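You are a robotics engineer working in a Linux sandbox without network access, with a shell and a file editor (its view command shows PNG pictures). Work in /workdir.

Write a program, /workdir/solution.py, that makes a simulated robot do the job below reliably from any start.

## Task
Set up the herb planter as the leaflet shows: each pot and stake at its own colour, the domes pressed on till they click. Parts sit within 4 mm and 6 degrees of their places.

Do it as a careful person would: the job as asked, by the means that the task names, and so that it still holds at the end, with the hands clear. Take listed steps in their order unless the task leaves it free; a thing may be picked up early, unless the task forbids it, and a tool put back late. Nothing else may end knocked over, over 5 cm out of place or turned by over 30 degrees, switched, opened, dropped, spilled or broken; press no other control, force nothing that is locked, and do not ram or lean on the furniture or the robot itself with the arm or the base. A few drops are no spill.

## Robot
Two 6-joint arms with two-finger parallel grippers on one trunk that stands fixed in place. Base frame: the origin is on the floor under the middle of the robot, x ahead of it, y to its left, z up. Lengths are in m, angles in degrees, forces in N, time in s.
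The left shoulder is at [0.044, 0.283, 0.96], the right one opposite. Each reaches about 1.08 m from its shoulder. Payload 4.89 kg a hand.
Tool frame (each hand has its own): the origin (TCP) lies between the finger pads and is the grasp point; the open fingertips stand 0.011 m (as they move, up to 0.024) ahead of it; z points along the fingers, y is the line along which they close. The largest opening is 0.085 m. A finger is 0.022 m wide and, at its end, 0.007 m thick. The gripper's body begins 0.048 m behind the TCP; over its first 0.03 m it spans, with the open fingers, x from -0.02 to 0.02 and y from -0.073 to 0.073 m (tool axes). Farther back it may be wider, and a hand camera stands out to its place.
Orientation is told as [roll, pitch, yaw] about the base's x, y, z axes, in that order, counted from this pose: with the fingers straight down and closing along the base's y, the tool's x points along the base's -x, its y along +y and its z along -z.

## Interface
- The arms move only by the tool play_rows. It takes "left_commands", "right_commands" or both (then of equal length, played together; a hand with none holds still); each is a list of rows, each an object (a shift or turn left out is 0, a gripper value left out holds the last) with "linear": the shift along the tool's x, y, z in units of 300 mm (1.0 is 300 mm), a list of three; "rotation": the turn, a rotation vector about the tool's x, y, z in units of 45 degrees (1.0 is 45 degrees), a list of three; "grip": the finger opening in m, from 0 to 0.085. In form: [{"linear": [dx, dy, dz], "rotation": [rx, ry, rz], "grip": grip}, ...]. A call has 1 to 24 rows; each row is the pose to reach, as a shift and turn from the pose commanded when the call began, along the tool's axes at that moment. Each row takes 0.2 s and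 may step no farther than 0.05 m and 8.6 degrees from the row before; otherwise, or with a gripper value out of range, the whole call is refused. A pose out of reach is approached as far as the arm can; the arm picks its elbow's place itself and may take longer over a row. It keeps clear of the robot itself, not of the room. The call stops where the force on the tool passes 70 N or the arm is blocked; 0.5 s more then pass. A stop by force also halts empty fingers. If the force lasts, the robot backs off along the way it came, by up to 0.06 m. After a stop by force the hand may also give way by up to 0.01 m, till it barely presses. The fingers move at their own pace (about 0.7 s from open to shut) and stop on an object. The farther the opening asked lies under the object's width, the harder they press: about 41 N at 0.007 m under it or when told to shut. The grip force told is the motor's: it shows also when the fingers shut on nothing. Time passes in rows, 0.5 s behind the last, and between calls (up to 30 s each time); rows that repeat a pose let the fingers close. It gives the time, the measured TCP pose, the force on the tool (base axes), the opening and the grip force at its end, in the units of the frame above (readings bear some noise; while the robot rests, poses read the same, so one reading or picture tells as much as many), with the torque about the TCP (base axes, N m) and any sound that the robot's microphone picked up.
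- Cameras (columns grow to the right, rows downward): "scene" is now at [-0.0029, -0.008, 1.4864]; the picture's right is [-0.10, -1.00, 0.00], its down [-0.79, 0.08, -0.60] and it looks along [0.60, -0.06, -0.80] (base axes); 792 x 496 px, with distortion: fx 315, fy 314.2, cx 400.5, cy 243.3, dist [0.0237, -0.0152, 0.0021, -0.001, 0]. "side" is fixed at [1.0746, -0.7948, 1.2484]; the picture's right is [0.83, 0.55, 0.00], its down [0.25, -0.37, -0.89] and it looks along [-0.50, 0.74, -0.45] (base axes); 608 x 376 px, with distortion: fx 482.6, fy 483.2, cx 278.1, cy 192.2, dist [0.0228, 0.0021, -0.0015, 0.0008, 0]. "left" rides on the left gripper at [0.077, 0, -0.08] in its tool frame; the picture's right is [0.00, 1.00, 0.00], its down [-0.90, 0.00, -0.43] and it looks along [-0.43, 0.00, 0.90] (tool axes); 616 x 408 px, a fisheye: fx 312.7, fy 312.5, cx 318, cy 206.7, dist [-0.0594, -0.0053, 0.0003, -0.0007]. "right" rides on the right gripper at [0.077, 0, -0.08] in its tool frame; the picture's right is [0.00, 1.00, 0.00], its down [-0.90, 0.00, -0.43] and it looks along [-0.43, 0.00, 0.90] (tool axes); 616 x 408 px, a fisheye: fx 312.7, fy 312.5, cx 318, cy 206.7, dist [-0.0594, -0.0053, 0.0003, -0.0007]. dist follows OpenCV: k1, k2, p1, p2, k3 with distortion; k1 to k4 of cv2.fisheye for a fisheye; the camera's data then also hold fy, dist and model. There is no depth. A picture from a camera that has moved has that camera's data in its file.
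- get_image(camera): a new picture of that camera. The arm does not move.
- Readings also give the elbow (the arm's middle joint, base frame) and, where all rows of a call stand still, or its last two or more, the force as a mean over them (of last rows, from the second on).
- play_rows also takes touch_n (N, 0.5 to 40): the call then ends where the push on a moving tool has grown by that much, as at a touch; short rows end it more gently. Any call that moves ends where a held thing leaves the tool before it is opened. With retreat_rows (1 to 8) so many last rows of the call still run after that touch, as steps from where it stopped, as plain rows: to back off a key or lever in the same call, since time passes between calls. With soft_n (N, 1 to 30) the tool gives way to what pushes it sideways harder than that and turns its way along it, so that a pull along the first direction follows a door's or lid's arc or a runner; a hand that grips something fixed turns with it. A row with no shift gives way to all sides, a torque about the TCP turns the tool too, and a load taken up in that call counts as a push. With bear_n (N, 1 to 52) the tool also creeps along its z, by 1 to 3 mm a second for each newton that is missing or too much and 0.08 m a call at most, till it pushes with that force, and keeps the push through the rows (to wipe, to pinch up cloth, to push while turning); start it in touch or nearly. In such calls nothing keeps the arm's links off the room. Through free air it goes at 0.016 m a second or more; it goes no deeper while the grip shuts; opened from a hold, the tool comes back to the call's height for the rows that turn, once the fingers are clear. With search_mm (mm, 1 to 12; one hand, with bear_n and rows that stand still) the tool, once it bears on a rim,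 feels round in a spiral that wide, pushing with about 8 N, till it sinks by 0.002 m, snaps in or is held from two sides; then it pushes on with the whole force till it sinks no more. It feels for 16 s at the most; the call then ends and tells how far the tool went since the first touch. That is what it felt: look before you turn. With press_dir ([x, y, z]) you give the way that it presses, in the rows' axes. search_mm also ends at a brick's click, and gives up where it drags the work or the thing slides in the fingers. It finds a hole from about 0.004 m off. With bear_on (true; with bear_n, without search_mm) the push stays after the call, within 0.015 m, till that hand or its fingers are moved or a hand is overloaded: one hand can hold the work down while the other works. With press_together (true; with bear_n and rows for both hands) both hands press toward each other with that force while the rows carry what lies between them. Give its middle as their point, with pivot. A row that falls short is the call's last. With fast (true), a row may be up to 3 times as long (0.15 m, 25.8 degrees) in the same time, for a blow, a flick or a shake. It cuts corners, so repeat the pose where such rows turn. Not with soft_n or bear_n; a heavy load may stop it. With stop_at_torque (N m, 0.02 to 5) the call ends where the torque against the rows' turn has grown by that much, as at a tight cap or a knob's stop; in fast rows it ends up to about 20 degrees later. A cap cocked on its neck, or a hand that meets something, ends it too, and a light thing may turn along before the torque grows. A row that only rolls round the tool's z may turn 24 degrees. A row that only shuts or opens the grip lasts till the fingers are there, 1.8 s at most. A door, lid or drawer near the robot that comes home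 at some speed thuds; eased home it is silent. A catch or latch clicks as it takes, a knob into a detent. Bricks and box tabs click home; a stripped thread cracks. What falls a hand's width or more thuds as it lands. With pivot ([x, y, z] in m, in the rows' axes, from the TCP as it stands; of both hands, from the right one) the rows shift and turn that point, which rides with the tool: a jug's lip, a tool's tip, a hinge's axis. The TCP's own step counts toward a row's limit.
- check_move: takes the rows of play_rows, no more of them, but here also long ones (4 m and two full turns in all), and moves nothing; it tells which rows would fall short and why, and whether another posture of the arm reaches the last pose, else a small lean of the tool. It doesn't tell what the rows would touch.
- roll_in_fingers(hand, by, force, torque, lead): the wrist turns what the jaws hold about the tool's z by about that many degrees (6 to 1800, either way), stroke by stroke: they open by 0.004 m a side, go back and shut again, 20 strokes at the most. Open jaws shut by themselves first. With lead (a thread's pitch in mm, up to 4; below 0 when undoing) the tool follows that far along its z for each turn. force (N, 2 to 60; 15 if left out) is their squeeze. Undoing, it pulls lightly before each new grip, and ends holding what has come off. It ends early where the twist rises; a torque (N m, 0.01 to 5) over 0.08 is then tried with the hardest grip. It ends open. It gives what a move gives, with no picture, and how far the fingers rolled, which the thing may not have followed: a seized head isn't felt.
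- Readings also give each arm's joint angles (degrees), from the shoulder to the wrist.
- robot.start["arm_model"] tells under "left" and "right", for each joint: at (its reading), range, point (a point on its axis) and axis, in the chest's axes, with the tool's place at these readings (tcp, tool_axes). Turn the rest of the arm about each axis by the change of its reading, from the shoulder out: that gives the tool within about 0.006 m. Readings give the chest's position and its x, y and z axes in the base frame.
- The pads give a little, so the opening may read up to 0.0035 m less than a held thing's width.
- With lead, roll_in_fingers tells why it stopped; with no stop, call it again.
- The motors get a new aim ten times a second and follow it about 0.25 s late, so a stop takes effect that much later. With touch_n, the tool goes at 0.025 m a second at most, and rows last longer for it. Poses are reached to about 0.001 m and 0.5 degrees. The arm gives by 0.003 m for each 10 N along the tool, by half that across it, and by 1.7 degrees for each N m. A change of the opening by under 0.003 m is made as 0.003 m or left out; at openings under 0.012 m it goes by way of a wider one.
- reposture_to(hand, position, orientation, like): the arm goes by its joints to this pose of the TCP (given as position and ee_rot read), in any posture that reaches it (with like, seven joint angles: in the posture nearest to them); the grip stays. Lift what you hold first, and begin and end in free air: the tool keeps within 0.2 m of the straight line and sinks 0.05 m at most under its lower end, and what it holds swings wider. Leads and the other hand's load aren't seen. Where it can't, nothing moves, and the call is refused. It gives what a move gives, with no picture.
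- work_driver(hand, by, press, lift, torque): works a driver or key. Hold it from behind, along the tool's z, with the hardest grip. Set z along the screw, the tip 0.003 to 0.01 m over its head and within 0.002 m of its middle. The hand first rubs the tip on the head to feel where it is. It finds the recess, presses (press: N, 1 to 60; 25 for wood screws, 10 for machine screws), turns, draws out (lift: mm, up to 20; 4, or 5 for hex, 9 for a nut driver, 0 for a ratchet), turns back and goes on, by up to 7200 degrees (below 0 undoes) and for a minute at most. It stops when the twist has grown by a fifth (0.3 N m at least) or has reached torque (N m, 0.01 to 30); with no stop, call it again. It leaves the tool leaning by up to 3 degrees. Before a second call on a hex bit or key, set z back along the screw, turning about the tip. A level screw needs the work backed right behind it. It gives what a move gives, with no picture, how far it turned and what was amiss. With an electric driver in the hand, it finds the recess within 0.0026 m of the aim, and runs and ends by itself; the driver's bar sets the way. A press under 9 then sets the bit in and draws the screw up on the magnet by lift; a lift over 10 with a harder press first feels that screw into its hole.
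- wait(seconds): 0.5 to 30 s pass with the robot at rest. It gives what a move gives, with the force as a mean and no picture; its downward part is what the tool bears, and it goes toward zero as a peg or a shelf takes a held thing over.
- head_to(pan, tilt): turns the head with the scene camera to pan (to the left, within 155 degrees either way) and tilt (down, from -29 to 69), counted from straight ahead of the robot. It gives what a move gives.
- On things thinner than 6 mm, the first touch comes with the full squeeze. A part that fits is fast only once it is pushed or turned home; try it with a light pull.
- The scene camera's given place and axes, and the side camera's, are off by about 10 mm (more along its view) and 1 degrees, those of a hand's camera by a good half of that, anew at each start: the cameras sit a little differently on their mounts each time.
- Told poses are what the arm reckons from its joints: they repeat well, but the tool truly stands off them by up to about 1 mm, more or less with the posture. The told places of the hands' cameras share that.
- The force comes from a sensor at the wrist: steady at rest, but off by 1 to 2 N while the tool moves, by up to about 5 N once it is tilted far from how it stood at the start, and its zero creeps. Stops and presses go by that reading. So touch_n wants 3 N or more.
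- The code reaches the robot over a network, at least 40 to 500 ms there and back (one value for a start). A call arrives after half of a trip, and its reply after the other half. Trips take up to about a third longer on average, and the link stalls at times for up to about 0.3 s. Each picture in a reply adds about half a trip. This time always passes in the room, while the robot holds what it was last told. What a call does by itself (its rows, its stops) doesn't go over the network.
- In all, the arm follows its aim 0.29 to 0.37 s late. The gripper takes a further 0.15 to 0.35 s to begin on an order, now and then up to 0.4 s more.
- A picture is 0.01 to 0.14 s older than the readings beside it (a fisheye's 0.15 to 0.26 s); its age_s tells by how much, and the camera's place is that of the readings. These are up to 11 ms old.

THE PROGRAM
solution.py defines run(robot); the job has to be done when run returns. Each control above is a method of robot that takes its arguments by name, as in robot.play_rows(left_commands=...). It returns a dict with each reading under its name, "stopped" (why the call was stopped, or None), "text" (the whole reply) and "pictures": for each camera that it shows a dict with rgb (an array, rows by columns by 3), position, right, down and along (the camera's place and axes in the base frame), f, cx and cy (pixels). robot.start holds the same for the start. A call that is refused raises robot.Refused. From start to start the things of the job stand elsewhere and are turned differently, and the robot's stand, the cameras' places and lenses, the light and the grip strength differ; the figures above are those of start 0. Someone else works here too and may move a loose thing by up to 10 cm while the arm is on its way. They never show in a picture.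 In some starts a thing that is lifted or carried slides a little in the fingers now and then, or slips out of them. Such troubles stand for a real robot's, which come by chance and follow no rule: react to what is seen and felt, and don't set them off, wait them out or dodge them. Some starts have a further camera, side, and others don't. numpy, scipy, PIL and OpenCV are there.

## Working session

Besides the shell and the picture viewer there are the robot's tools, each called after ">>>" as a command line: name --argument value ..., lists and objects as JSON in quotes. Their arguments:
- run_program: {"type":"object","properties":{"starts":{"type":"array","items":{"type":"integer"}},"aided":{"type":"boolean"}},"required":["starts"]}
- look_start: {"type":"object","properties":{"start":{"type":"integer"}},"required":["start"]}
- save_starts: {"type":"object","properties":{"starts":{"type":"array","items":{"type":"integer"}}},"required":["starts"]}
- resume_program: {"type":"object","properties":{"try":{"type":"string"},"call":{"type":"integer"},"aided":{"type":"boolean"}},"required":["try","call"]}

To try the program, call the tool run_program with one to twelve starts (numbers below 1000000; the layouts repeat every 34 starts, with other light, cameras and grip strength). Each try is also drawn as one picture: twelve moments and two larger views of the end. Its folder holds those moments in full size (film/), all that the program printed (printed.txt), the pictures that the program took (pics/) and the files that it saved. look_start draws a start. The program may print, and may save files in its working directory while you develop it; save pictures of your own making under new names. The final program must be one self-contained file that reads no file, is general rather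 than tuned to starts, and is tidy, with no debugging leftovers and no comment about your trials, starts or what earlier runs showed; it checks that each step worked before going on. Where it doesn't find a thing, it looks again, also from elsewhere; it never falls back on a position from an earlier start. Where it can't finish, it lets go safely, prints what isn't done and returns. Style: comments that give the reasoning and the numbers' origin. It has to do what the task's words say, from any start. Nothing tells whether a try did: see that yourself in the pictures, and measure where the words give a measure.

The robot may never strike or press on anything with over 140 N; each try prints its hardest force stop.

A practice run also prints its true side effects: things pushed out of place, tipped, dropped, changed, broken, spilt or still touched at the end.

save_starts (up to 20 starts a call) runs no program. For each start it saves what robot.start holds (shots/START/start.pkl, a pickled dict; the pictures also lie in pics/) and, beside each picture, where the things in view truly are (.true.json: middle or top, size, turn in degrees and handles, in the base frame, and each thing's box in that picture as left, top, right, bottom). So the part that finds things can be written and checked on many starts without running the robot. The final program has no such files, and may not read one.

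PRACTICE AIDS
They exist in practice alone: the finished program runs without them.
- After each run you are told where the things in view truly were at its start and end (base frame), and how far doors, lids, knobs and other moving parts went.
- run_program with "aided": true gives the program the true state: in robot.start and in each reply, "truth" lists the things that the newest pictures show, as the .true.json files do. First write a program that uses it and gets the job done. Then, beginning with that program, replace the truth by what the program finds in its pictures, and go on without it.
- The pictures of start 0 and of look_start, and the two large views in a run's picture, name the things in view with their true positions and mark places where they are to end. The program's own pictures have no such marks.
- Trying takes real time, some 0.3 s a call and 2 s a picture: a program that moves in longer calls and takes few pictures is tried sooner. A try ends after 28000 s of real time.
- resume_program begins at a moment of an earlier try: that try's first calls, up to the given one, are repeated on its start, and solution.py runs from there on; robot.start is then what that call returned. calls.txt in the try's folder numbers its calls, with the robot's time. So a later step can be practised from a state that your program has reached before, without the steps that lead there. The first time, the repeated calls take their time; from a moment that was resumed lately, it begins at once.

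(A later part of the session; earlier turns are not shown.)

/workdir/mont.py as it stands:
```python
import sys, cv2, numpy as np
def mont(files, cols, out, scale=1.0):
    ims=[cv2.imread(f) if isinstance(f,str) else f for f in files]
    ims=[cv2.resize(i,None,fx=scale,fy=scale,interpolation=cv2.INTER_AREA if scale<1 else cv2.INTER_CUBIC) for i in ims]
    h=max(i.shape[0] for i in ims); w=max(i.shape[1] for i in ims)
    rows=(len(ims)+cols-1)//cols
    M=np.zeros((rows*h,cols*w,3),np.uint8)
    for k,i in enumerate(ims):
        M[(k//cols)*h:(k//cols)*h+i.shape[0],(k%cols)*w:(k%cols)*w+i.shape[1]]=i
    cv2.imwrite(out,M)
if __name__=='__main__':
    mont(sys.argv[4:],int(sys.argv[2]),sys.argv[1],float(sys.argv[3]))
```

```bash
cd /workdir; sed -n 331,720p src/e_job.py
```

```text
            moved = tank.placed and tank.pose is not was and part.base.pose is not None
            part.pose = part.goal if moved else old
        return tank.placed

    def look_round(self, point, distance=270):
        """Takes stock of a place from four sides."""
        centre = np.r_[point[:2], self.board]
        views = [view for yaw, lean in ((0, 28), (90, 28), (0, -28), (90, -28)) for view in
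                 self.look_at(centre, distance, slant=apply(turn(Z, yaw) @ turn(Y, lean), Z))]
        note("searching", self.tank, len(views))
        if views:
            self.take_stock(views, centre, 220)

    def search(self, part):
        """Looks for a part round where it was last, then all over the table."""
        if part.last is not None:
            self.look_round(part.last)
        if part.pose is None:
            self.take_stock(self.survey(), self.kit[:3, 3], 540)
            if part.pose is None:
                part.tries += 2  # after four such searches it is gone for good
                raise Trouble(f"the {part.name} isn't to be seen")
            place = part.centre
            part.lose()
            self.look_round(place)  # what shows from afar has to show from near by as well

    # -- handling a part

    def stopovers(self, part):
        """Free poses nearby in which a part can be set down for a new grip: in one of its
        known ways, or the way up in which it lies now."""
        found, attitudes = [], [turn(X, tilt) for tilt in part.stands]
        if not at_rest(part, part.pose, attitudes):
            attitudes.append(part.pose)
        for attitude in attitudes:
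            rest = self.resting(part, attitude)
            yaws = [0] if abs(rest[2, 2]) > 0.99 and part.twins is ROUND else range(0, 360, 30)
            spots = sorted(self.spots, key=lambda spot: norm(spot - part.centre[:2]))
            poses = (shift(*spot) @ turn(Z, yaw) @ rest for spot in spots for yaw in yaws)
            poses = (T for T in poses if all(gap(part.shape, T, *o) > 9 for o in self.obstacles(part)))
            found += itertools.islice(poses, 72)
        return found

    def stages(self, part):
        """Lists of poses: the part's goal, then the stopovers one new grip from it, then two."""
        targets = [part.goal]
        yield targets
        stopovers = self.stopovers(part)
        for _ in range(2):
            ways = [(arm, grasp) for arm in self.arms for grasp in part.grasps
                    if self.reach(arm, part, grasp, targets, grasp.width + 7)[0] < np.inf]
            targets = [T for T in stopovers if any(
                self.reach(arm, part, grasp, [T], grasp.width + 16)[0] < 25 for arm, grasp in ways)]
            yield targets

    def reach(self, arm, part, grasp, poses, opening):
        """The best tool pose, leaning by under 60 degrees, for a grasp at any of a part's poses."""
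        tools = np.array([T @ twin @ grasp.tool for T in poses for twin in part.twins]).reshape(-1, 4, 4)
        leans = angle(tools[:, :3, 2], -Z)
        return self.choose(arm, tools[leans < 60], 0.05 * leans[leans < 60], opening, part)

    def plan(self, part):
        """The arm and grasp that serve both where the part lies and where it has to go."""
        for stage, targets in enumerate(self.stages(part)):
            for _ in range(8):
                best = Plan(np.inf, *[None] * 5)
                for grasp, arm in itertools.product(part.grasps, self.arms):
                    cost = grasp.cost + 3 * (arm is not self.active)
                    if cost < best.cost:
                        more, pick = self.reach(arm, part, grasp, [part.pose], grasp.width + 16)
                        cost += more
                    if cost < best.cost:
                        more, place = self.reach(arm, part, grasp, targets, grasp.width + 7)
                        if cost + more < best.cost:
                            best = Plan(cost + more, arm, grasp, pick, place, stage == 0)
                if best.arm is None:
                    break
                self.use(best.arm)
                note("plan", part, *best)
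                if best.arm.can(best.pick, best.place):
                    return best
                best.arm.barred.append(best.place if best.arm.can(best.pick) else best.pick)
        part.tries += 2  # this changes only if its fellows make way or it was measured wrongly
        raise Trouble(f"no grasp reaches the {part.name}")

    def approach(self, part):
        """Brings the open hand just over the part and measures it once more from there."""
        for _ in range(4):
            plan = self.plan(part)
            arm, grip, expected = plan.arm, inv(part.pose) @ plan.pick, part.centre
            self.travel(arm, plan.pick @ shift(z=-60), aim=plan.pick, settle=3, grip=plan.grasp.width + 16)
            view = arm.look()
            fit = self.measure(part, [view], part.pose, 0.4)
            note("hover", part, fit)
            # Clutter passes more easily for a part that has no colour of its own.
            if fit.share < (SEEN if part.cue in TONE else SURE):
                self.mistaken.append((part.shape, part.centre))
                part.lose()
                raise Trouble(f"the {part.name} isn't where it was seen")
            if norm(apply(fit.pose, part.shape.centre) - expected) > 5:
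                part.views = []  # it has been moved since they were taken
            fit = self.measure(part, [view, *part.views[:4]], fit.pose, 0.3)
            note("hover2", part, fit)
            part.pose, part.views = fit.pose, fit.views
            pick = part.pose @ grip
            if norm(part.centre - expected) < 4 and angle(pick[:3, 2], plan.pick[:3, 2]) < 5:
                return plan._replace(pick=pick)
        raise Trouble(f"the {part.name} doesn't keep still")

    def fetch(self, part):
        """Takes the part and lifts it."""
        _, arm, grasp, pick, _, _ = plan = self.approach(part)
        arm.go(pick @ shift(z=-40), aim=pick)
        if arm.feel(pick, 6) > 3:
            arm.barred.append(pick)
            arm.release(grasp.width + 16)
            raise Trouble(f"the fingers met something beside the {part.name}")
        arm.go(pick, settle=1)
        arm.grip(grasp.squeeze)
        note("gripped", part, arm)
        if part.origin is None:
            part.origin = part.pose
        part.lose()
        return plan

    def check_hold(self, part, plan):
        if not plan.arm.holds(plan.grasp):
            raise Trouble(f"the {part.name} isn't in the fingers")

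    def set_down(self, part, plan, tool):
        """Lowers the held part till it touches, at a tool pose or else where the hand is."""
        arm, held = plan.arm, inv(plan.grasp.tool)
        with contextlib.suppress(Trouble):
            self.travel(arm, raised(tool, part.lift), part, held, aim=tool, settle=2)
        if arm.holds(plan.grasp):
            arm.feel(raised(arm.tool, self.board - 20 - part.shape.bottom(arm.tool @ held)))
        part.pose, part.views = arm.tool @ held, []
        if not arm.holds(plan.grasp):
            part.lose()
        note("setdown", part)
        arm.release(plan.grasp.width + 12)

    def see_held(self, part, arm, held, high=None):
        """Measures in one picture how a part sits in the fingers, and where its base is.

        It can only slide along the pads and turn between them. A picture tells depth poorly,
        so a slide counts only if it fits clearly better. Once the foot has touched the hole's
        rim, so much higher than expected, its height settles where it is on the line of sight.
        """
        view, guess = arm.look(), arm.tool @ held
        fit, slid = (Fit([view], part.shape, guess, spread, arm.tool, self.others(), toned=False)
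                     for spread in ((0.7, 0.3, 0.7, 0.2, 0.7, 0.5), (4, 0.3, 4, 0.3, 6, 1)))
        shares = fit.share, slid.share
        if slid.share > fit.share + 0.08:
            fit = slid
        if high is not None:
            sight, error = (fit.pose - view.camera)[:3, 3], (fit.pose - guess)[2, 3] + high
            if abs(error) < 5:  # else it has touched something other than the rim
                fit.pose = shift(*(-error * sight / sight[2])) @ fit.pose
        note("held", part, fit, arm, held, *shares, high)
        if fit.share < GONE:
            raise Trouble(f"the {part.name} doesn't show in the fingers")
        if not self.refresh(part.base, [view], [(part.shape, fit.pose)]):
            self.tank.lose()  # so that the whole planter is looked over
            raise Trouble(f"the {part.base.name} isn't where it was")
        return inv(arm.tool) @ fit.pose

    def insert(self, part, plan):
        """Brings the held part over its hole and feels it in, by light touches."""
        arm, held = plan.arm, inv(plan.grasp.tool)
        seat = inv(part.base.pose) @ plan.place @ held

        def miss(tool):
            return (inv(part.base.pose) @ tool @ held - seat)[:3, 3]

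        self.travel(arm, raised(plan.place, part.hover), part, held, aim=plan.place, settle=3)
        self.check_hold(part, plan)
        held = self.see_held(part, arm, held)
        # Where the hole may lie, seen from the aim. Across the camera's view the picture is
        # good to 0.4 mm, along it to 0.7 mm, and now and then it errs by three times that.
        line = np.arange(-40, 41) / 10
        offsets = np.stack(np.meshgrid(line, line, indexing="ij"), -1)
        across = unit((inv(part.base.pose) @ arm.tool)[:2, 1])
        square = (offsets @ across / 0.4) ** 2 + (offsets @ (across[::-1] * (1, -1)) / 0.7) ** 2
        belief = np.exp(-square / 2) + 0.02 * np.exp(-square / 18)
        for peck in range(30):
            chance = ndimage.uniform_filter(belief, [int(20 * p) + 1 for p in part.play], mode="constant")
            offset = offsets[np.unravel_index(chance.argmax(), chance.shape)]
            aim = part.base.pose @ shift(*offset) @ seat @ inv(held)
            for _ in range(3):  # each move ends some 0.5 mm off, by chance
                arm.go(raised(aim, part.depth + 4), pace=10, settle=1)
                if (abs(miss(arm.tool)[:2] - offset) < np.add(part.play, 0.1).clip(0, 0.7)).all():
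                    break
            arm.feel(raised(aim, -3))
            touched = arm.tool
            note("peck", part, offset, miss(touched), arm)
            self.check_hold(part, plan)
            high = miss(touched)[2] - part.depth
            if high < -min(7, 0.4 * part.depth):
                break
            if peck % 3 == 0:
                # Another height each time puts the foot before another background.
                rise = (0.7, 1.3, 1)[peck // 3 % 3] * (part.hover - part.depth)
                arm.go(raised(touched, rise), pace=10, settle=3)
                held = self.see_held(part, arm, held, high)
            else:
                arm.go(raised(touched, 2))
            tried = (abs(offsets - miss(touched)[:2]) < part.play).all(-1)
            belief *= 1 - 0.85 * ndimage.gaussian_filter(tried * 1.0, 1.5)
        else:
            arm.barred.append(plan.place)  # another grasp may do better
            raise Trouble(f"the {part.name} doesn't go in")
        for force in (7, 12):
            if miss(arm.tool)[2] > 1.5:
                arm.feel(raised(arm.tool, -miss(arm.tool)[2] - 3), force)
                note("push", part, offset, miss(arm.tool), arm)
        part.pose = arm.tool @ held
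        arm.release(plan.grasp.width + 7)

    def refresh(self, part, views, more=()):
        """A fresh measure of something that a part goes into; it may have been nudged.
        Tells whether it is there, as far as can be seen."""
        spread, pivot = np.array((0.7, 0.7, 0.2, 0.05, 0.05, 0.2)), part.pose
        if part.name == "mast":  # it leans by up to 1.2 degrees in its socket
            spread, pivot = np.array((0.4, 0.4, 0.3, 0.8, 0.8, 0.5)), part.pose @ shift(z=20)
        for size in (1, 6):
            fit = Fit(views, part.shape, part.pose, spread * (size, size, 1, 1, 1, size), pivot,
                      self.others(part) + list(more))
            note("base", part, fit)
            if fit.share > SURE:
                part.pose = fit.pose
                break
        return fit.share > GONE or fit.length < 12

    def check(self, part, views):
        """Measures a part in its hole. A picture tells depth poorly, so the part counts as off
        its seat only if that fits better."""
        home = part.home
        # The hole holds it sideways, but the mast's top may sway.
        play = np.add(part.play, 0.3).clip(0, 1) + np.radians(part.base.wobble) * abs(part.seat[2, 3])
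        fit, off = (Fit(views, part.shape, raised(home, up), (*play, *spread),
                        home @ shift(z=part.depth / 2), self.others(part), toned=part.shape is DOME)
                    for up, spread in ((0, (0.3, part.wobble, part.wobble, 1)),
                                       (max(0, (part.pose - home)[2, 3]), (3, 2, 2, 1.5))))
        shares = fit.share, off.share
        if off.share > fit.share + 0.03:
            fit = off
        note("check", part, fit, inv(home) @ fit.pose, *shares)
        if fit.length > 12:  # else too little of it shows
            part.pose, part.views = fit.pose, views
            if fit.quality < GONE:
                part.lose()

    def click(self, dome):
        """Presses on the knob with shut fingertips till the dome is heard to click."""
        knob = shift(*apply(dome.pose, (0, 0, 47)))
        tools = [knob @ turn(Z, yaw) @ DOWN @ shift(z=-fingertip(0)) for yaw in range(0, 360, 15)]
        for arm in sorted(self.arms, key=lambda arm: arm is not self.active):
            costs = np.array([0.05 * norm(rotvec(inv(arm.tool) @ T)) for T in tools])
            tool = self.choose(arm, tools, costs, 0, dome)[1]
            if tool is not None:
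                break
        else:
            raise Trouble("no hand reaches the dome's knob")
        self.use(arm)
        self.travel(arm, raised(tool, 45), aim=tool, settle=4, grip=0)
        arm.heard_snap = False
        arm.go(raised(tool, 6))
        arm.feel(raised(tool, -5))
        note("pressed", dome, arm, 4)
        for force in (30, 52):  # push fits take 5 to 45 N
            if not arm.heard_snap:
                arm.move(arm.tool, settle=10, bear_n=force)
                note("pressed", dome, arm, force)
        dome.clicked = arm.heard_snap
        arm.move(raised(arm.tool, 50), pace=20)

    def carry(self, part):
        """Takes a part to its place, or to where it can be taken in a better way."""
        if part.shape is LAMP:  # once held, it may hide the mast's top
            arms, top = [self.plan(part).arm], part.base.pose @ shift(z=180)
            self.refresh(part.base, [view for slant in (Z - top[:3, 0] / 2, Z - top[:3, 1] / 2)
                                     for view in self.look_at(top[:3, 3], 170, None, arms, slant)])
        plan = self.fetch(part)
        arm = plan.arm
        try:
            self.check_hold(part, plan)
            arm.go(raised(arm.tool, part.lift), pace=8)
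            self.check_hold(part, plan)
            part.clicked = arm.heard_snap = False
            if plan.final:
                self.insert(part, plan)
        except Trouble:
            if arm.holds(plan.grasp):
                self.set_down(part, plan, plan.pick)
            else:
                part.last = apply(arm.tool @ inv(plan.grasp.tool), part.shape.centre)
                arm.release(plan.grasp.width + 16)
            raise
        if plan.final:
            part.clicked, view = arm.heard_snap, arm.look()
            self.refresh(part.base, [view])
            self.check(part, [view])
            if not part.sits():
                raise Trouble(f"the {part.name} doesn't seem to be home")
        else:
            self.set_down(part, plan, plan.place)
            self.look_round(apply(plan.place, (0, 0, 0)))

    def install(self, part):
        """One try at getting a part, which has been found, into its place."""
        if not part.sits():
            self.carry(part)
        if part.sits():
            part.pose = part.pose @ part.twin
            if part.shape is DOME and not part.clicked:
                self.click(part)
            part.placed = part.shape is not DOME or part.clicked
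            if not part.placed:
                self.carry(part)  # lifted off and set on anew, it may click at the next try

    def lay_out(self):
        """Calibrates the hands' cameras and finds all the parts."""
        self.find_deck()
        views = {arm: self.calibrate(arm) or self.calibrate(arm) for arm in self.arms}
        self.arms = [arm for arm in self.arms if views[arm]]
        if not self.arms:
            raise Lost("the hands' cameras don't make out the deck")
        views = sum(views.values(), [])
        for distance in (400, 330):
            views += self.look_at(apply(self.deck.pose, (0, 130, 0)), distance)
            if self.find_planter(views, self.deck.centre):
                break
        else:
            raise Lost("the tank isn't to be seen")
        self.kit = self.tank.pose
        views = self.before = self.survey()
        self.tank.pose = self.measure(self.tank, views, self.tank.pose, 1, 0.3).pose
        for part in self.parts[2:]:
            self.find(part, views, self.tank.centre, 540)
            if part.pose is not None and part.holder:
                self.holders.append(part.pose)
            if part.pose is not None and 0 in part.stands and abs(part.pose[2, 3] - self.board) < 3:
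                self.spots.append(apply(self.kit, apply(inv(self.kit), part.centre).clip(*MIDDLE))[:2])
        for part in self.parts[2:]:
            if part.pose is None:
                self.hunt(part, views, self.tank.centre, 540)
                if part.pose is not None:
                    part.lose()
                    self.look_round(part.last)

    def work(self):
        """Takes the first step that isn't done, till a last look all round shows them all done.
        Within a step, a part that gave trouble waits till the others are out of its way."""
        while True:
            part = min((p for p in self.parts if not p.placed), key=lambda p: (p.step, p.tries), default=None)
            if part is None:
                self.look_round(self.tank.centre, 380)
                if all(part.placed for part in self.parts):
                    return
                continue
            part.tries += 1
            if part.tries > 12:
                raise Lost(f"giving up on the {part.name}")
            try:
                if part.pose is None:
                    self.search(part)
                else:
                    self.install(part)
            except Trouble as trouble:
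                print(trouble)
                note("trouble", part)
                self.look_round(part.centre if part.pose is not None else
                                part.last if part.last is not None else self.kit[:3, 3])


def run(robot):
    job = Job(robot)
    try:
        job.lay_out()
        job.work()
    except (Lost, Trouble, robot.Refused) as trouble:
        print(trouble)
    if job.active:
        with contextlib.suppress(Trouble):
            job.park(job.active)
    left = [part.name for part in job.parts[1:] if not part.placed]
    print("Not done: " + ", ".join(left) if left else "The planter is set up.")
```

```bash
cd /workdir; cat t52.py; echo ------; cat t53.py; echo -----; cat t48.py; echo ----; cat t49.py; echo ----; cat t31.py; echo ---; cat t33.py; echo; cat src/z_dev.py
```

```text
# initial finds: for every candidate the measures, and whether it is true
from dev import *
import sys,re
from scipy.linalg import eigh
def weakest(f,spread):
    J,m,size,kind,index=f.dbg; k=kind>0; n=J[k,:3]/spread[:3]; n/=np.sqrt((n**2).sum(1).mean())
    return eigh((n.T*m[k])@n,(n.T*size[k])@n+1*np.eye(3))[0][0]
out=[]
runs=sorted(f[5:-8] for f in glob.glob('runs/0[23]*/dev.pkl') if int(f[5:8])>=23 and int(f[5:8]) not in (25,26,28))
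for run in runs[int(sys.argv[1])::2]:
    d=load(run); j=fakejob(d); P={p.name:p for p in j.parts}
    first=[i for i,e in enumerate(d['events']) if e['what']=='plan'][0]
    sc=[float(re.search(r'score (\S+)',l)[1]) for l in open(f'runs/{run}/log.txt') if '] candidate' in l]
    C=[e for e in d['events'][:first] if e['what']=='candidate']; cache={}
    tr=truths(d)+[t for sh in d['shots'][:C[-1]['shot']+1] for t in sh['truth'] or []]
    for e,s in zip(C,sc):
        part=P[e['part']]
        if e['part']=='tank' or e['share']<.2 or -1 in e['views']: continue
        vs=[cache.get(i) or cache.setdefault(i,d['v'][i]) for i in e['views']]
        for n,T in e['poses'].items(): P[n].pose=T
        j.kit=e['poses']['tank']; j.board=e['board']
        if not j.free(part,e['pose'],2.5): continue
        err,x=terr(part,e['pose'],tr,np.eye(4))
        sp=.15*np.array((6,6,4,part.tilt,part.tilt,3)); f=Fit(vs,part.shape,e['pose'],sp,pose(apply(e['pose'],part.shape.centre)),j.obstacles(part)+([(HOLDER,e['pose'])] if part.holder else []))
        if f.length<5: continue
        out.append(dict(run=run,part=e['part'],call=e['call'],err=norm(err) if x else 999,q=f.quality,sh=f.share,L=f.length,w=weakest(f,sp),score=s,at=apply(inv(e['K'])@e['pose'],part.shape.centre).round()))
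pickle.dump(out,open(f'/tmp/f{sys.argv[1]}.pkl','wb'))
------
import pickle,numpy as np,collections
O=pickle.load(open('/tmp/f0.pkl','rb'))+pickle.load(open('/tmp/f1.pkl','rb'))
G=collections.defaultdict(list)
for o in O: G[o['run'],o['part']].append(o)
for name,f in (('now',lambda o:o['q']+o['score']/4),('w',lambda o:o['w']+o['score']/4),('sqrt',lambda o:(o['q']*max(o['w'],0))**.5+o['score']/4),('sqrt,/2',lambda o:(o['q']*max(o['w'],0))**.5+o['score']/2),('sqrt,/1',lambda o:(o['q']*max(o['w'],0))**.5+o['score'])):
    M=collections.defaultdict(list)
    for (run,part),L in G.items():
        T=[f(o) for o in L if o['err']<6]; F=[f(o) for o in L if o['err']>15]
        k='dome' if part.startswith('dome') else part.split()[-1]
        if T and F: M[k].append((round(max(T)-max(F),2),run[1:]))
        if not T and name=='now': print('no true',run,part)
    print(name)
    for k in M: print('   ',k,len(M[k]),[(float(a),b) for a,b in sorted(M[k])[:4]])
for k in ('pot','dome','stake','gauge','mast','lamp'):
    T=[o for o in O if o['err']<4 and (o['part'].startswith('dome') if k=='dome' else o['part'].endswith(k) and not o['part'].startswith('dome'))]
    print(k,'true w',np.percentile([o['w'] for o in T],[0,5,50]).round(2),'score',np.percentile([o['score'] for o in T],[0,5,50]).round(2))
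-----
# kinematic test of recoveries: random resting poses near a part's way
from t7 import *
import sys
TILTS={'pot':(76,76,76,180),'dome':(90,90,180),'stake':(-90,),'gauge':(90,),'mast':(90,'edge'),'lamp':(0,160,160,90),'deck':(0,)}
def kind(p): return 'dome' if p.name.startswith('dome') else p.name.split()[-1]
def case(seed,verbose=False):
    rng=np.random.default_rng(seed); s=int(rng.choice([0,0,1,9,13,22,28,rng.integers(34)])); J,K=setup(s)
    Arm.can=lambda *a:True
    J.holders=[p.pose for p in J.parts if p.holder]; J.kit=J.tank.pose
    J.spots=[apply(J.kit,apply(inv(J.kit),p.centre).clip(*MIDDLE))[:2] for p in J.parts[2:] if 0 in p.stands and abs(p.pose[2,3]-J.board)<3]
    k=rng.choice(KINDS); part=rng.choice([p for p in J.parts[1:] if kind(p)==k])
    for p in J.parts[1:]:
        if p is not part and p.step<=part.step: p.pose=p.goal; p.placed=True
    a,b=part.centre,apply(part.goal,part.shape.centre); tilt=TILTS[k][rng.integers(len(TILTS[k]))]
    for _ in range(500):
        xy=(a+(b-a)*rng.uniform(0,1))[:2]+rng.normal(0,45,2)
        if tilt=='edge': R=turn(Y,90)@shift(*-part.shape.centre); R=raised(R,J.board-part.shape.bottom(R))
        else: R=J.resting(part,turn(X,tilt))
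        T=shift(*xy)@turn(Z,rng.uniform(0,360))@R
        l=apply(inv(J.kit),(*xy,0))
        if l[0]<-340 or l[1]<-190: continue
        if abs(l[0])<159 and abs(l[1])<50: T=raised(T,66 if k!='deck' else 65)
        if l[0]>340 or l[1]>208: T=raised(T,-BOARD)
        if all(gap(part.shape,T,*o)>0.5 for o in J.obstacles(part)): break
    part.pose=T; part.strayed=True; out=[]; near=min(gap(part.shape,T,*o) for o in J.obstacles(part))
    def go(arm,*w,**k):
        q,u=arm.solve(w)
        if (q[:,2]<3).any(): out.append('STRETCH')
        arm.tool=w[-1]
    Arm.go=go; Arm.look=lambda a:None
    for arm in J.arms: J.park(arm)
    J.look_at(part.centre,270); t=time.time(); ok=False
    for n in range(6):
        try: pl=J.plan(part)
        except Trouble as e: out.append('NOGRASP'); break
        arm=pl.arm; held=inv(pl.grasp.tool)
        J.travel(arm,pl.pick@shift(z=-60),grip=pl.grasp.width+16); arm.opening=pl.grasp.width; part.pose=None
        arm.go(pl.pick,raised(pl.pick,part.lift)); J.travel(arm,raised(pl.place,part.hover if pl.final else part.lift),part,held); arm.go(pl.place,pl.place@shift(z=-60))
        part.pose=pl.place@held; out.append(f"{arm.side[0]}{pl.cost:.0f}:{angle(part.pose[:3,2],Z):.0f}")
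        if pl.final: ok=True; break
        J.look_at(part.centre,270)
    print(seed,'L',s,k,tilt,l[:2].round(),f'near {min(near,99):.0f}',' '.join(out),'' if ok else 'FAIL',f'{time.time()-t:.0f}s',flush=True)
    return J,part,T
KINDS=['pot','pot','dome','dome','stake','stake','gauge','mast','lamp','lamp']
if __name__=='__main__':
    for seed in map(int,sys.argv[1:]): case(seed)
----
from t48 import *
plan=Job.plan
def dbg(j,part):
    L=inv(j.kit)@part.pose; print(part.name,L[:3,3],'x',L[:3,0],'z',L[:3,2])
    for g in part.grasps:
        tools=np.array([part.pose@t@g.tool for t in part.twins]); lean=angle(tools[:,:3,2],-Z); tools=tools[lean<60]
        if len(tools): print('  ',g.tool[:3,3].round(),g.tool[:3,2].round(1),g.width,'strain',[arm.strain(tools).round() for arm in j.arms],'room',[round(j.room(j.arms[0],T,g.width+16,part)) for T in tools],'goal',[round(j.reach(arm,part,g,[part.goal],g.width+7)[0],0) for arm in j.arms])
    print('stopovers',len(j.stopovers(part)),[len(s) for s in j.stages(part)])
    raise SystemExit
Job.plan=dbg
for s in sys.argv[1:]:
    try: case(int(s))
    except SystemExit: pass
----
# state at an event; which grasps have room where the part lies
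from dev import *
import sys
def state(run,call):
    d=load(run); j=fakejob(d); P={p.name:p for p in j.parts}
    first=[e for e in d['events'] if e['what']=='plan'][0]; ev=[e for e in d['events'] if e['call']<=call][-1]
    j.board=ev['board']; j.kit=first['poses']['tank']; K=ev['K']
    j.holders=[first['poses'][p.name] for p in j.parts if p.holder]
    j.spots=[apply(first['poses'][p.name],p.shape.centre)[:2] for p in j.parts if 0 in p.stands and first['poses'][p.name] is not None and abs(first['poses'][p.name][2,3]-j.board)<3]
    for n,T in ev['poses'].items(): P[n].pose=T
    for p in j.parts: p.placed=p is j.tank or p.sits()
    Arm.can=lambda *a:True; Job.park=lambda *a:None
    return d,j,P,K,ev
if __name__=='__main__':
    d,j,P,K,ev=state(sys.argv[1],int(sys.argv[2])); part=P[ev['part']]; print(part.name,show(part.pose,K))
    for g in part.grasps:
        for arm in j.arms:
            tools=np.array([part.pose@t@g.tool for t in part.twins]); lean=angle(tools[:,:3,2],-Z); tools=tools[lean<60]
            if len(tools): print(arm.side,g.tool[:3,3],g.width,'strain',arm.strain(tools),'room',[round(j.room(arm,T,g.width+16,part),1) for T in tools], 'goal',j.reach(arm,part,g,[part.goal],g.width+7)[0])
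---
# replay every hunt after a slip in the given runs
from t32 import *
for run in sys.argv[1:]:
    d=pickle.load(open(f'runs/{run}/dev.pkl','rb')); E=d['events']; seen=0
    for i,e in enumerate(E[:-1]):
        if e['what']=='trouble' and e['poses'][e['part']] is None:
            s=[x for x in E[i:] if x['what']=='searching'][0]
            if s['shot']-e['shot']==4 and seen<3:
                seen+=1
                try: replay(run,e['call'],[range(e['shot']+1,s['shot']+1)])
                except Exception as x: print(run,'failed',repr(x))



# ---- development hooks
def heading(T):
    return np.degrees(np.arctan2(T[1, 0], T[0, 0]))


def level(T):
    """The same place and heading, standing upright."""
    return pose(T[:3, 3]) @ turn(Z, heading(T))


import pickle, time, traceback
np.set_printoptions(suppress=True, precision=1, linewidth=200, floatmode='fixed')
DEV = dict(log=open('log.txt', 'w'), shots=[], events=[], truth={}, t=0, calls=0, job=None, K=None)
NAMES = {'green': 'basil', 'yellow': 'dill', 'purple': 'thyme', 'red': 'cress'}
def _log(*a):
    print(f"[{DEV['calls']} {DEV['t']:.0f}s p{len(DEV['shots'])-1}]", *a, file=DEV['log'], flush=True)
def _true(part, T):
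    n = part.name.split()
    key = 'clear dome' if n[0] == 'dome' else {'deck': 'pot deck', 'gauge': 'water gauge', 'mast': 'lamp mast', 'lamp': 'grow lamp', 'tank': 'none'}.get(n[0]) or NAMES[n[0]] + (' seedling pot' if n[1] == 'pot' else ' stake')
    c = apply(T, {'pot': (0, 0, 35), 'deck': (0, 0, 4)}.get(n[-1] if n[0] != 'dome' else '', part.shape.centre))
    m = [x for x in DEV['truth'] if x['name'] == key]
    if not m: return ''
    x = min(m, key=lambda x: norm(np.multiply(x['centre'], 1e3) - c))
    return f"ERR{DEV['K'][:3, :3].T @ (c - np.multiply(x['centre'], 1e3))} t{x['tilt']} y{x['yaw'] - heading(DEV['K']):.0f}"
def _uv(T):
    L = inv(DEV['K']) @ T
    return f"{L[:3, 3]} t{angle(L[:3, 2], Z):.1f} y{heading(L):.1f}"
def _tool(T):
    L = inv(DEV['K']) @ T
    return f"{L[:3, 3]} r{rotvec(L @ inv(DOWN)).round()}"
def note(what, part, *a):
    if DEV['K'] is None:
        DEV['K'] = shift(z=-DEV['job'].deck.pose[2, 3]) @ level(DEV['job'].deck.pose)
    ev = dict(what=what, part=part.name, shot=len(DEV['shots']) - 1, call=DEV['calls'], poses={p.name: p.pose for p in DEV['job'].parts}, board=DEV['job'].board, K=DEV['K'])
    if a and isinstance(a[0], Fit):
        f = a[0]; ev.update(pose=f.pose, guess=f.guess, share=f.share, length=f.length, views=[getattr(v, 'index', -1) for v in f.views], support=f.support)
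        more = ''
        if what == 'held':
            e = inv(a[1].tool) @ f.pose @ inv(a[2]); more = f"slide{e[:3, 3]}{rotvec(e)} s{a[3]:.2f}/{a[4]:.2f} high {a[5] if a[5] is None else round(a[5], 1)}"; ev.update(tool=a[1].tool, held=a[2], high=a[5])
        if what == 'check': more = f"off{a[1][:3, 3]}{rotvec(a[1])} s{a[2]:.2f}/{a[3]:.2f}"
        if what == 'base': e = inv(part.pose) @ f.pose; more = f"d{e[:3, 3]}{rotvec(e)}"
        if what == 'candidate': more = f"score {a[1]:.2f}"
        if what == 'calibrated': m = DEV['job'].active.mount; more = f"{m[:3, 3]}{rotvec(m)}"
        _log(what, part.name, _uv(f.pose), f"q{f.quality:.2f} sh{f.share:.2f} L{f.length:.0f}", (f.support * 100).astype(int), more, _true(part, f.pose))
    elif what == 'plan':
        _log(what, part.name, f"cost {a[0]:.1f}", a[1].side, _tool(a[3]), '->', _tool(a[4]), '' if a[5] else 'STOPOVER')
    elif what in ('peck', 'push'):
        _log(what, part.name, a[0], a[1], 'F', a[2].force, f'op {a[2].opening:.1f}', 'SNAP' * a[2].heard_snap)
    elif what in ('gripped', 'pressed'):
        _log(what, part.name, _tool(a[0].tool), 'F', a[0].force, f'op {a[0].opening:.1f}', 'SNAP' * a[0].heard_snap, *a[1:])
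    else:
        _log(what, part.name, *a)
    DEV['events'].append(ev)
_print = print
def print(*a, **k):
    _print(*a, **k)
    if not k: _log('PRINT', *a)
def _moves(truth):
    old = DEV.setdefault('old', {x['name'] + str(x['centre']): x for x in DEV['truth0']})
    job = DEV['job']; busy = DEV.get('busy', '')
    for x in truth:
        same = [k for k, o in old.items() if o['name'] == x['name']]
        d = [1e3 * norm(np.subtract(old[k]['centre'], x['centre'])) for k in same]
        if d and min(d) < 4: continue
        now = [str(y['centre']) for y in truth]
        cand = [(e, k) for e, k in zip(d, same) if str(old[k]['centre']) not in now]
        c = apply(inv(DEV['K']), np.multiply(x['centre'], 1e3)).round()
        if cand and (x['name'] != 'clear dome' or len(same) == 4):
            e, k = min(cand); o = old.pop(k)
            _log('MOVED', x['name'], apply(inv(DEV['K']), np.multiply(o['centre'], 1e3)).round(), '->', c, f"t{x['tilt']} y{x['yaw'] - heading(DEV['K']):.0f}")
        old[x['name'] + str(x['centre'])] = x
class _Robot:
    def __init__(s, r): s.r, s.start = r, r.start
    def __getattr__(s, n):
        f = getattr(s.r, n)
        if n == 'Refused': return f
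        def call(**k):
            r = f(**k); DEV['calls'] += 1; DEV['t'] = r.get('time_s', DEV['t'])
            if r.get('truth'):
                DEV['truth'] = r['truth']
                if n == 'get_image' and DEV['K'] is not None: _moves(r['truth'])
            if n == 'check_move' and 'fall short' in r['text']: _log('CHECK', r['text'][:300])
            if n == 'play_rows':
                extra = [l for l in r['text'].split('\n') if not l.startswith(('time_s', 'left_', 'right_', 'chest', 'head', 'left joints', 'right joints')) and 'changed by as much' not in l]
                if extra: _log('TEXT', extra)
            if n == 'get_image':
                p = dict(r['pictures'][k['camera']]); name = f"s{len(DEV['shots']):03d}.png"; cv2.imwrite(name, p.pop('rgb')[..., ::-1])
                DEV['shots'].append(dict(pic=p, file=name, camera=k['camera'], truth=r.get('truth')))
            return r
        return call
_look = Arm.look
def look(s):
    v = _look(s); v.index = len(DEV['shots']) - 1; DEV['shots'][-1].update(call=DEV['calls'], opening=s.opening, tool=s.tool, mount=s.mount); return v
Arm.look = look
_init = Job.__init__
def init(s, r): DEV['job'] = s; _init(s, r); DEV['arms'] = list(s.arms)
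Job.__init__ = init
_run = run
def run(robot):
    t = time.time(); DEV['truth0'] = robot.start.get('truth') or []
    try: _run(_Robot(robot))
    except Exception: print(traceback.format_exc())
    for _ in range(1 if DEV['truth0'] else 0):
        r = robot.get_image(camera='scene'); _log('END', [(x['name'], apply(inv(DEV['K']), np.multiply(x['centre'], 1e3)).round().astype(int).tolist(), x['tilt']) for x in r['truth']])
    pickle.dump(dict(shots=DEV['shots'], events=DEV['events'], mounts={a.side: a.mount for a in DEV['arms']}, start={k: v for k, v in robot.start.items() if k != 'pictures'}), open('dev.pkl', 'wb'))
    _print(f"real {time.time() - t:.0f}s cpu {time.process_time():.0f}s shots {len(DEV['shots'])}")
```

```bash
cd /workdir; ls; ls runs 2>/dev/null | tail -30; cat dev.py; cat mkresume.py; cat mkfinal.py; cat t32.py
```

```text
cal2.npy
cases.pkl
dev.py
dv.py
kin.py
lib0.py
lib1.py
log.txt
m0.py
m107.pkl
m2.pkl
mk.sh
mkdev.sh
mkfinal.py
mkresume.py
mont.py
old
pics
rep.py
runs
shots
solution.py
src
st2.py
start0
stats.py
t1.py
t10.py
t11.py
t12.py
t13.py
t14.py
t15.py
t16.py
t17.py
t18.py
t19.py
t2.py
t20.py
t21.py
t22.py
t23.py
t24.py
t25.py
t26.py
t27.py
t28.py
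t29.py
t3.py
t30.py
t31.py
t32.py
t33.py
t34.py
t35.py
t4.py
t40.py
t41.py
t42.py
t43.py
t44.py
t45.py
t46.py
t47.py
t48.py
t49.py
t5.py
t50.py
t51.py
t52.py
t53.py
t6.py
t7.py
t8.py
t9.py
truth.py
v
029_start106
029_start107
029_start108
029_start109
029_start110
029_start111
030_start107
030_start112
030_start113
030_start114
030_start115
030_start116
030_start117
030_start118
030_start119
030_start120
030_start121
030_start122
031_start106
031_start107
031_start111
031_start114
031_start115
031_start116
031_start15
031_start17
031_start21
031_start27
031_start5
031_start9
import glob,pickle,json,time,os
src=''.join(open(f).read() for f in sorted(glob.glob('/workdir/src/[a-y]_*.py')))
exec(compile(src,'sol','exec'))
from mont import mont
def heading(T):
    return np.degrees(np.arctan2(T[1, 0], T[0, 0]))


def level(T):
    """The same place and heading, standing upright."""
    return pose(T[:3, 3]) @ turn(Z, heading(T))


np.set_printoptions(suppress=True,precision=2,linewidth=170)
class FA:
    def __init__(s,m=None): s.mount=np.eye(4) if m is None else m
def draw(v,shape,T,others=(),zoom=4,pad=14,size=None,lines=True):
    b,pl=outline(v,shape,T,others); c=v.project(apply(T,shape.points))
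    ok=v.inside(c); c=c[ok] if ok.any() else np.array([[300,200.]])
    lo=np.maximum(c.min(0)-pad,0).astype(int); hi=np.minimum(c.max(0)+pad,v.rgb.shape[1::-1]).astype(int)
    if size: zoom=size/max(hi-lo)
    im=cv2.resize(v.rgb[lo[1]:hi[1],lo[0]:hi[0],::-1].clip(0,255).astype(np.uint8),None,fx=zoom,fy=zoom,interpolation=cv2.INTER_CUBIC)
    if lines:
        for m,a,q in zip(b[:,0],b[:,1],pl):
            p=((v.project(apply(T,[m-a*.2,m+a*.2]))-lo+.5)*zoom-.5)*16
            cv2.line(im,tuple(p[0].astype(int)),tuple(p[1].astype(int)),(255,255,0) if q else (255,0,255),1,cv2.LINE_AA,4)
    return im
K2=shift(575,-125,0)@turn(Z,-45)
def show(T,K=K2):
    L=inv(K)@T; return f'{L[:3,3]} r{rotvec(L)}'
A2={'left':FA(),'right':FA()}
def L(n,run='005_start2',h=None,op=85):
    d=pickle.load(open(f'runs/{run}/{n}.pkl','rb'))
    h=h or ('right' if n[:4] in('calR','gaug','mast','dome') else 'left')
    v=View(d['pic'],A2[h],op); v.name=n; return v
if os.path.exists('/workdir/m2.pkl'):
    for h,m in pickle.load(open('/workdir/m2.pkl','rb')).items(): A2[h].mount=m

def load(run):
    d=pickle.load(open(f'/workdir/runs/{run}/dev.pkl','rb'))
    d['arms']={h:FA(m) for h,m in d['mounts'].items()}
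    class VS:
        def __getitem__(s,i):
            if isinstance(i,(list,range,tuple)): return [s[k] for k in i]
            sh=d['shots'][i]; p=dict(sh['pic']); p['rgb']=cv2.imread(f'/workdir/runs/{run}/'+sh['file'])[...,::-1]
            v=View(p,d['arms'].get(sh['camera']),sh.get('opening',85)); v.index=i; v.tool=sh.get('tool'); return v
    d['v']=VS()
    return d
def tile(ims,name='v/a.png',cols=4):
    H=max(i.shape[0] for i in ims)+4;W=max(i.shape[1] for i in ims)+4;n=len(ims);out=np.zeros(((n+cols-1)//cols*H,cols*W,3),np.uint8)
    for k,i in enumerate(ims): out[k//cols*H:k//cols*H+i.shape[0],k%cols*W:k%cols*W+i.shape[1]]=i
    cv2.imwrite(name,out)
def truths(d):
    T={}
    for sh in d['shots'][:22]:
        for t in sh['truth'] or []: T[(t['name'],tuple(t['centre']))]=t
    return list(T.values())
NAMES = {'green': 'basil', 'yellow': 'dill', 'purple': 'thyme', 'red': 'cress'}
def terr(part,T,tr,K):
    n=part.name.split()
    key = 'clear dome' if n[0] == 'dome' else {'deck': 'pot deck', 'gauge': 'water gauge', 'mast': 'lamp mast', 'lamp': 'grow lamp', 'tank': 'none'}.get(n[0]) or NAMES[n[0]] + (' seedling pot' if n[1] == 'pot' else ' stake')
    c = apply(T, {'pot': (0, 0, 35), 'deck': (0, 0, 4)}.get(n[-1] if n[0] != 'dome' else '', part.shape.centre))
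    m=[x for x in tr if x['name']==key]
    if not m: return np.zeros(3),None
    x=min(m,key=lambda x:norm(np.multiply(x['centre'],1e3)-c))
    return K[:3,:3].T@(c-np.multiply(x['centre'],1e3)),x
def fakejob(d):
    class R: start=d['start']
    j=Job(R)
    for a in j.arms: a.mount=d['mounts'][a.side]
    return j
# solution.py that takes up a logged run at the last event at or before a call; extra code may follow
import sys,pickle,base64,subprocess,numpy as np
run,call=sys.argv[1],int(sys.argv[2]); extra=sys.argv[3] if len(sys.argv)>3 else 'pass'
d=pickle.load(open(f'runs/{run}/dev.pkl','rb')); E=d['events']
first=[e for e in E if e['what']=='plan'][0]; ev=[e for e in E if e['call']<=call][-1]
st=dict(start=d['start'],mounts=d['mounts'],first=first['poses'],poses=ev['poses'],board=ev['board'],K=ev['K'],part=ev['part'])
st['start'].pop('truth',None)
subprocess.run('./mkdev.sh')
open('solution.py','a').write(f'''
import base64
ST = pickle.loads(base64.b64decode({base64.b64encode(pickle.dumps(st))!r}))
_run2 = run
def lay_out(s):
    DEV['K'] = ST['K']; s.board = ST['board']; s.kit = ST['first']['tank']; P = {{p.name: p for p in s.parts}}
    for a in s.arms: a.mount = ST['mounts'][a.side]
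    s.active = min(s.arms, key=lambda a: a.tool[2, 3])
    for p in s.parts:
        T = ST['first'][p.name]
        if T is not None and p.holder: s.holders.append(T)
        if T is not None and 0 in p.stands and abs(T[2, 3] - s.board) < 3: s.spots.append(apply(T, p.shape.centre)[:2])
        p.pose = ST['poses'][p.name]; p.placed = p.clicked = p is s.tank or p.sits()
        if p.pose is None: p.last = apply(T, p.shape.centre)
    part = P[ST['part']]
    {extra}
Job.lay_out = lay_out
def run(robot):
    class R:
        start = dict(ST['start'], **{{k: v for k, v in robot.start.items()}})
        def __getattr__(s, n): return getattr(robot, n)
    _run2(R())
''')
import glob,re,ast
s=''.join(open(f).read() for f in sorted(glob.glob('src/[a-y]_*.py')))
s=s.replace('def note(*what):\n    pass\n\n\n','')
s=''.join(l for l in s.splitlines(True) if not re.match(r'\s*(note\(|shares = fit\.share)',l))
open('solution.py','w').write(s.rstrip()+'\n')
tree=ast.parse(s); names=[n.id for n in ast.walk(tree) if isinstance(n,ast.Name) and isinstance(n.ctx,ast.Load)]+[n.attr for n in ast.walk(tree) if isinstance(n,ast.Attribute) and isinstance(n.ctx,ast.Load)]
defs=[n.name for n in ast.walk(tree) if isinstance(n,(ast.FunctionDef,ast.ClassDef))]+[n.id for n in ast.walk(tree) if isinstance(n,ast.Name) and isinstance(n.ctx,ast.Store)]+[n.attr for n in ast.walk(tree) if isinstance(n,ast.Attribute) and isinstance(n.ctx,ast.Store)]
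print('unused:',sorted({d for d in defs if d not in names}))
print('lines',s.count('\n'),'long:',[(i+1,len(l)) for i,l in enumerate(s.splitlines()) if len(l)>110])
print('words:',re.findall(r'(?i)\b(?:note|truth|trial|debug|DEV|earlier|practice|pickle|open\()\w*',s))
# replay the hunts of a run after a slip: RUN CALL(trouble) then view ranges
from t31 import *
def replay(run,call,groups):
    d,j,P,K,ev=state(run,call); part=P[ev['part']]; part.pose=None; part.placed=False
    first=[e for e in d['events'] if e['what']=='plan'][0]
    fo=[e for e in d['events'] if e['what']=='found' and e['part']!='tank'][0]
    j.before=d['v'][range(fo['shot']-7,fo['shot']+1)]; part.origin=first['poses'][part.name]
    for idx in groups:
        views=d['v'][idx]; part.pose=None
        c=np.mean([v.camera[:3,3]+v.camera[:3,2]*(j.board-v.camera[2,3])/v.camera[2,2] for v in views],0)
        got=[]
        def note(w,p,f=None,*a):
            if w=='candidate' and f.share>SURE and f.length>25 and j.free(p,f.pose,3):
                got.append((round(float((f.share-GONE)*f.length**.5),1),'like'*int(j.likeness(p,f)),apply(inv(K)@f.pose,p.shape.centre).round().astype(int).tolist()))
            if w=='found': print('   FOUND',round(f.share,2),round(f.length),f.pose[2,:3],terr(p,f.pose,d['shots'][idx[0]]['truth'],K)[0])
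        Job.hunt.__globals__['note']=note
        t=time.time(); print(run,part.name,idx); j.hunt(part,views,c,220)
        u=[]
        for g in sorted(got,reverse=True):
            if not any(norm(np.subtract(g[2],h[2]))<8 for h in u): u.append(g)
        print(f'   {time.time()-t:.0f}s',u[:5],flush=True)
if __name__=='__main__':
    replay('027_start21',389,(range(77,81),range(81,85),range(93,97),range(101,105)))
```

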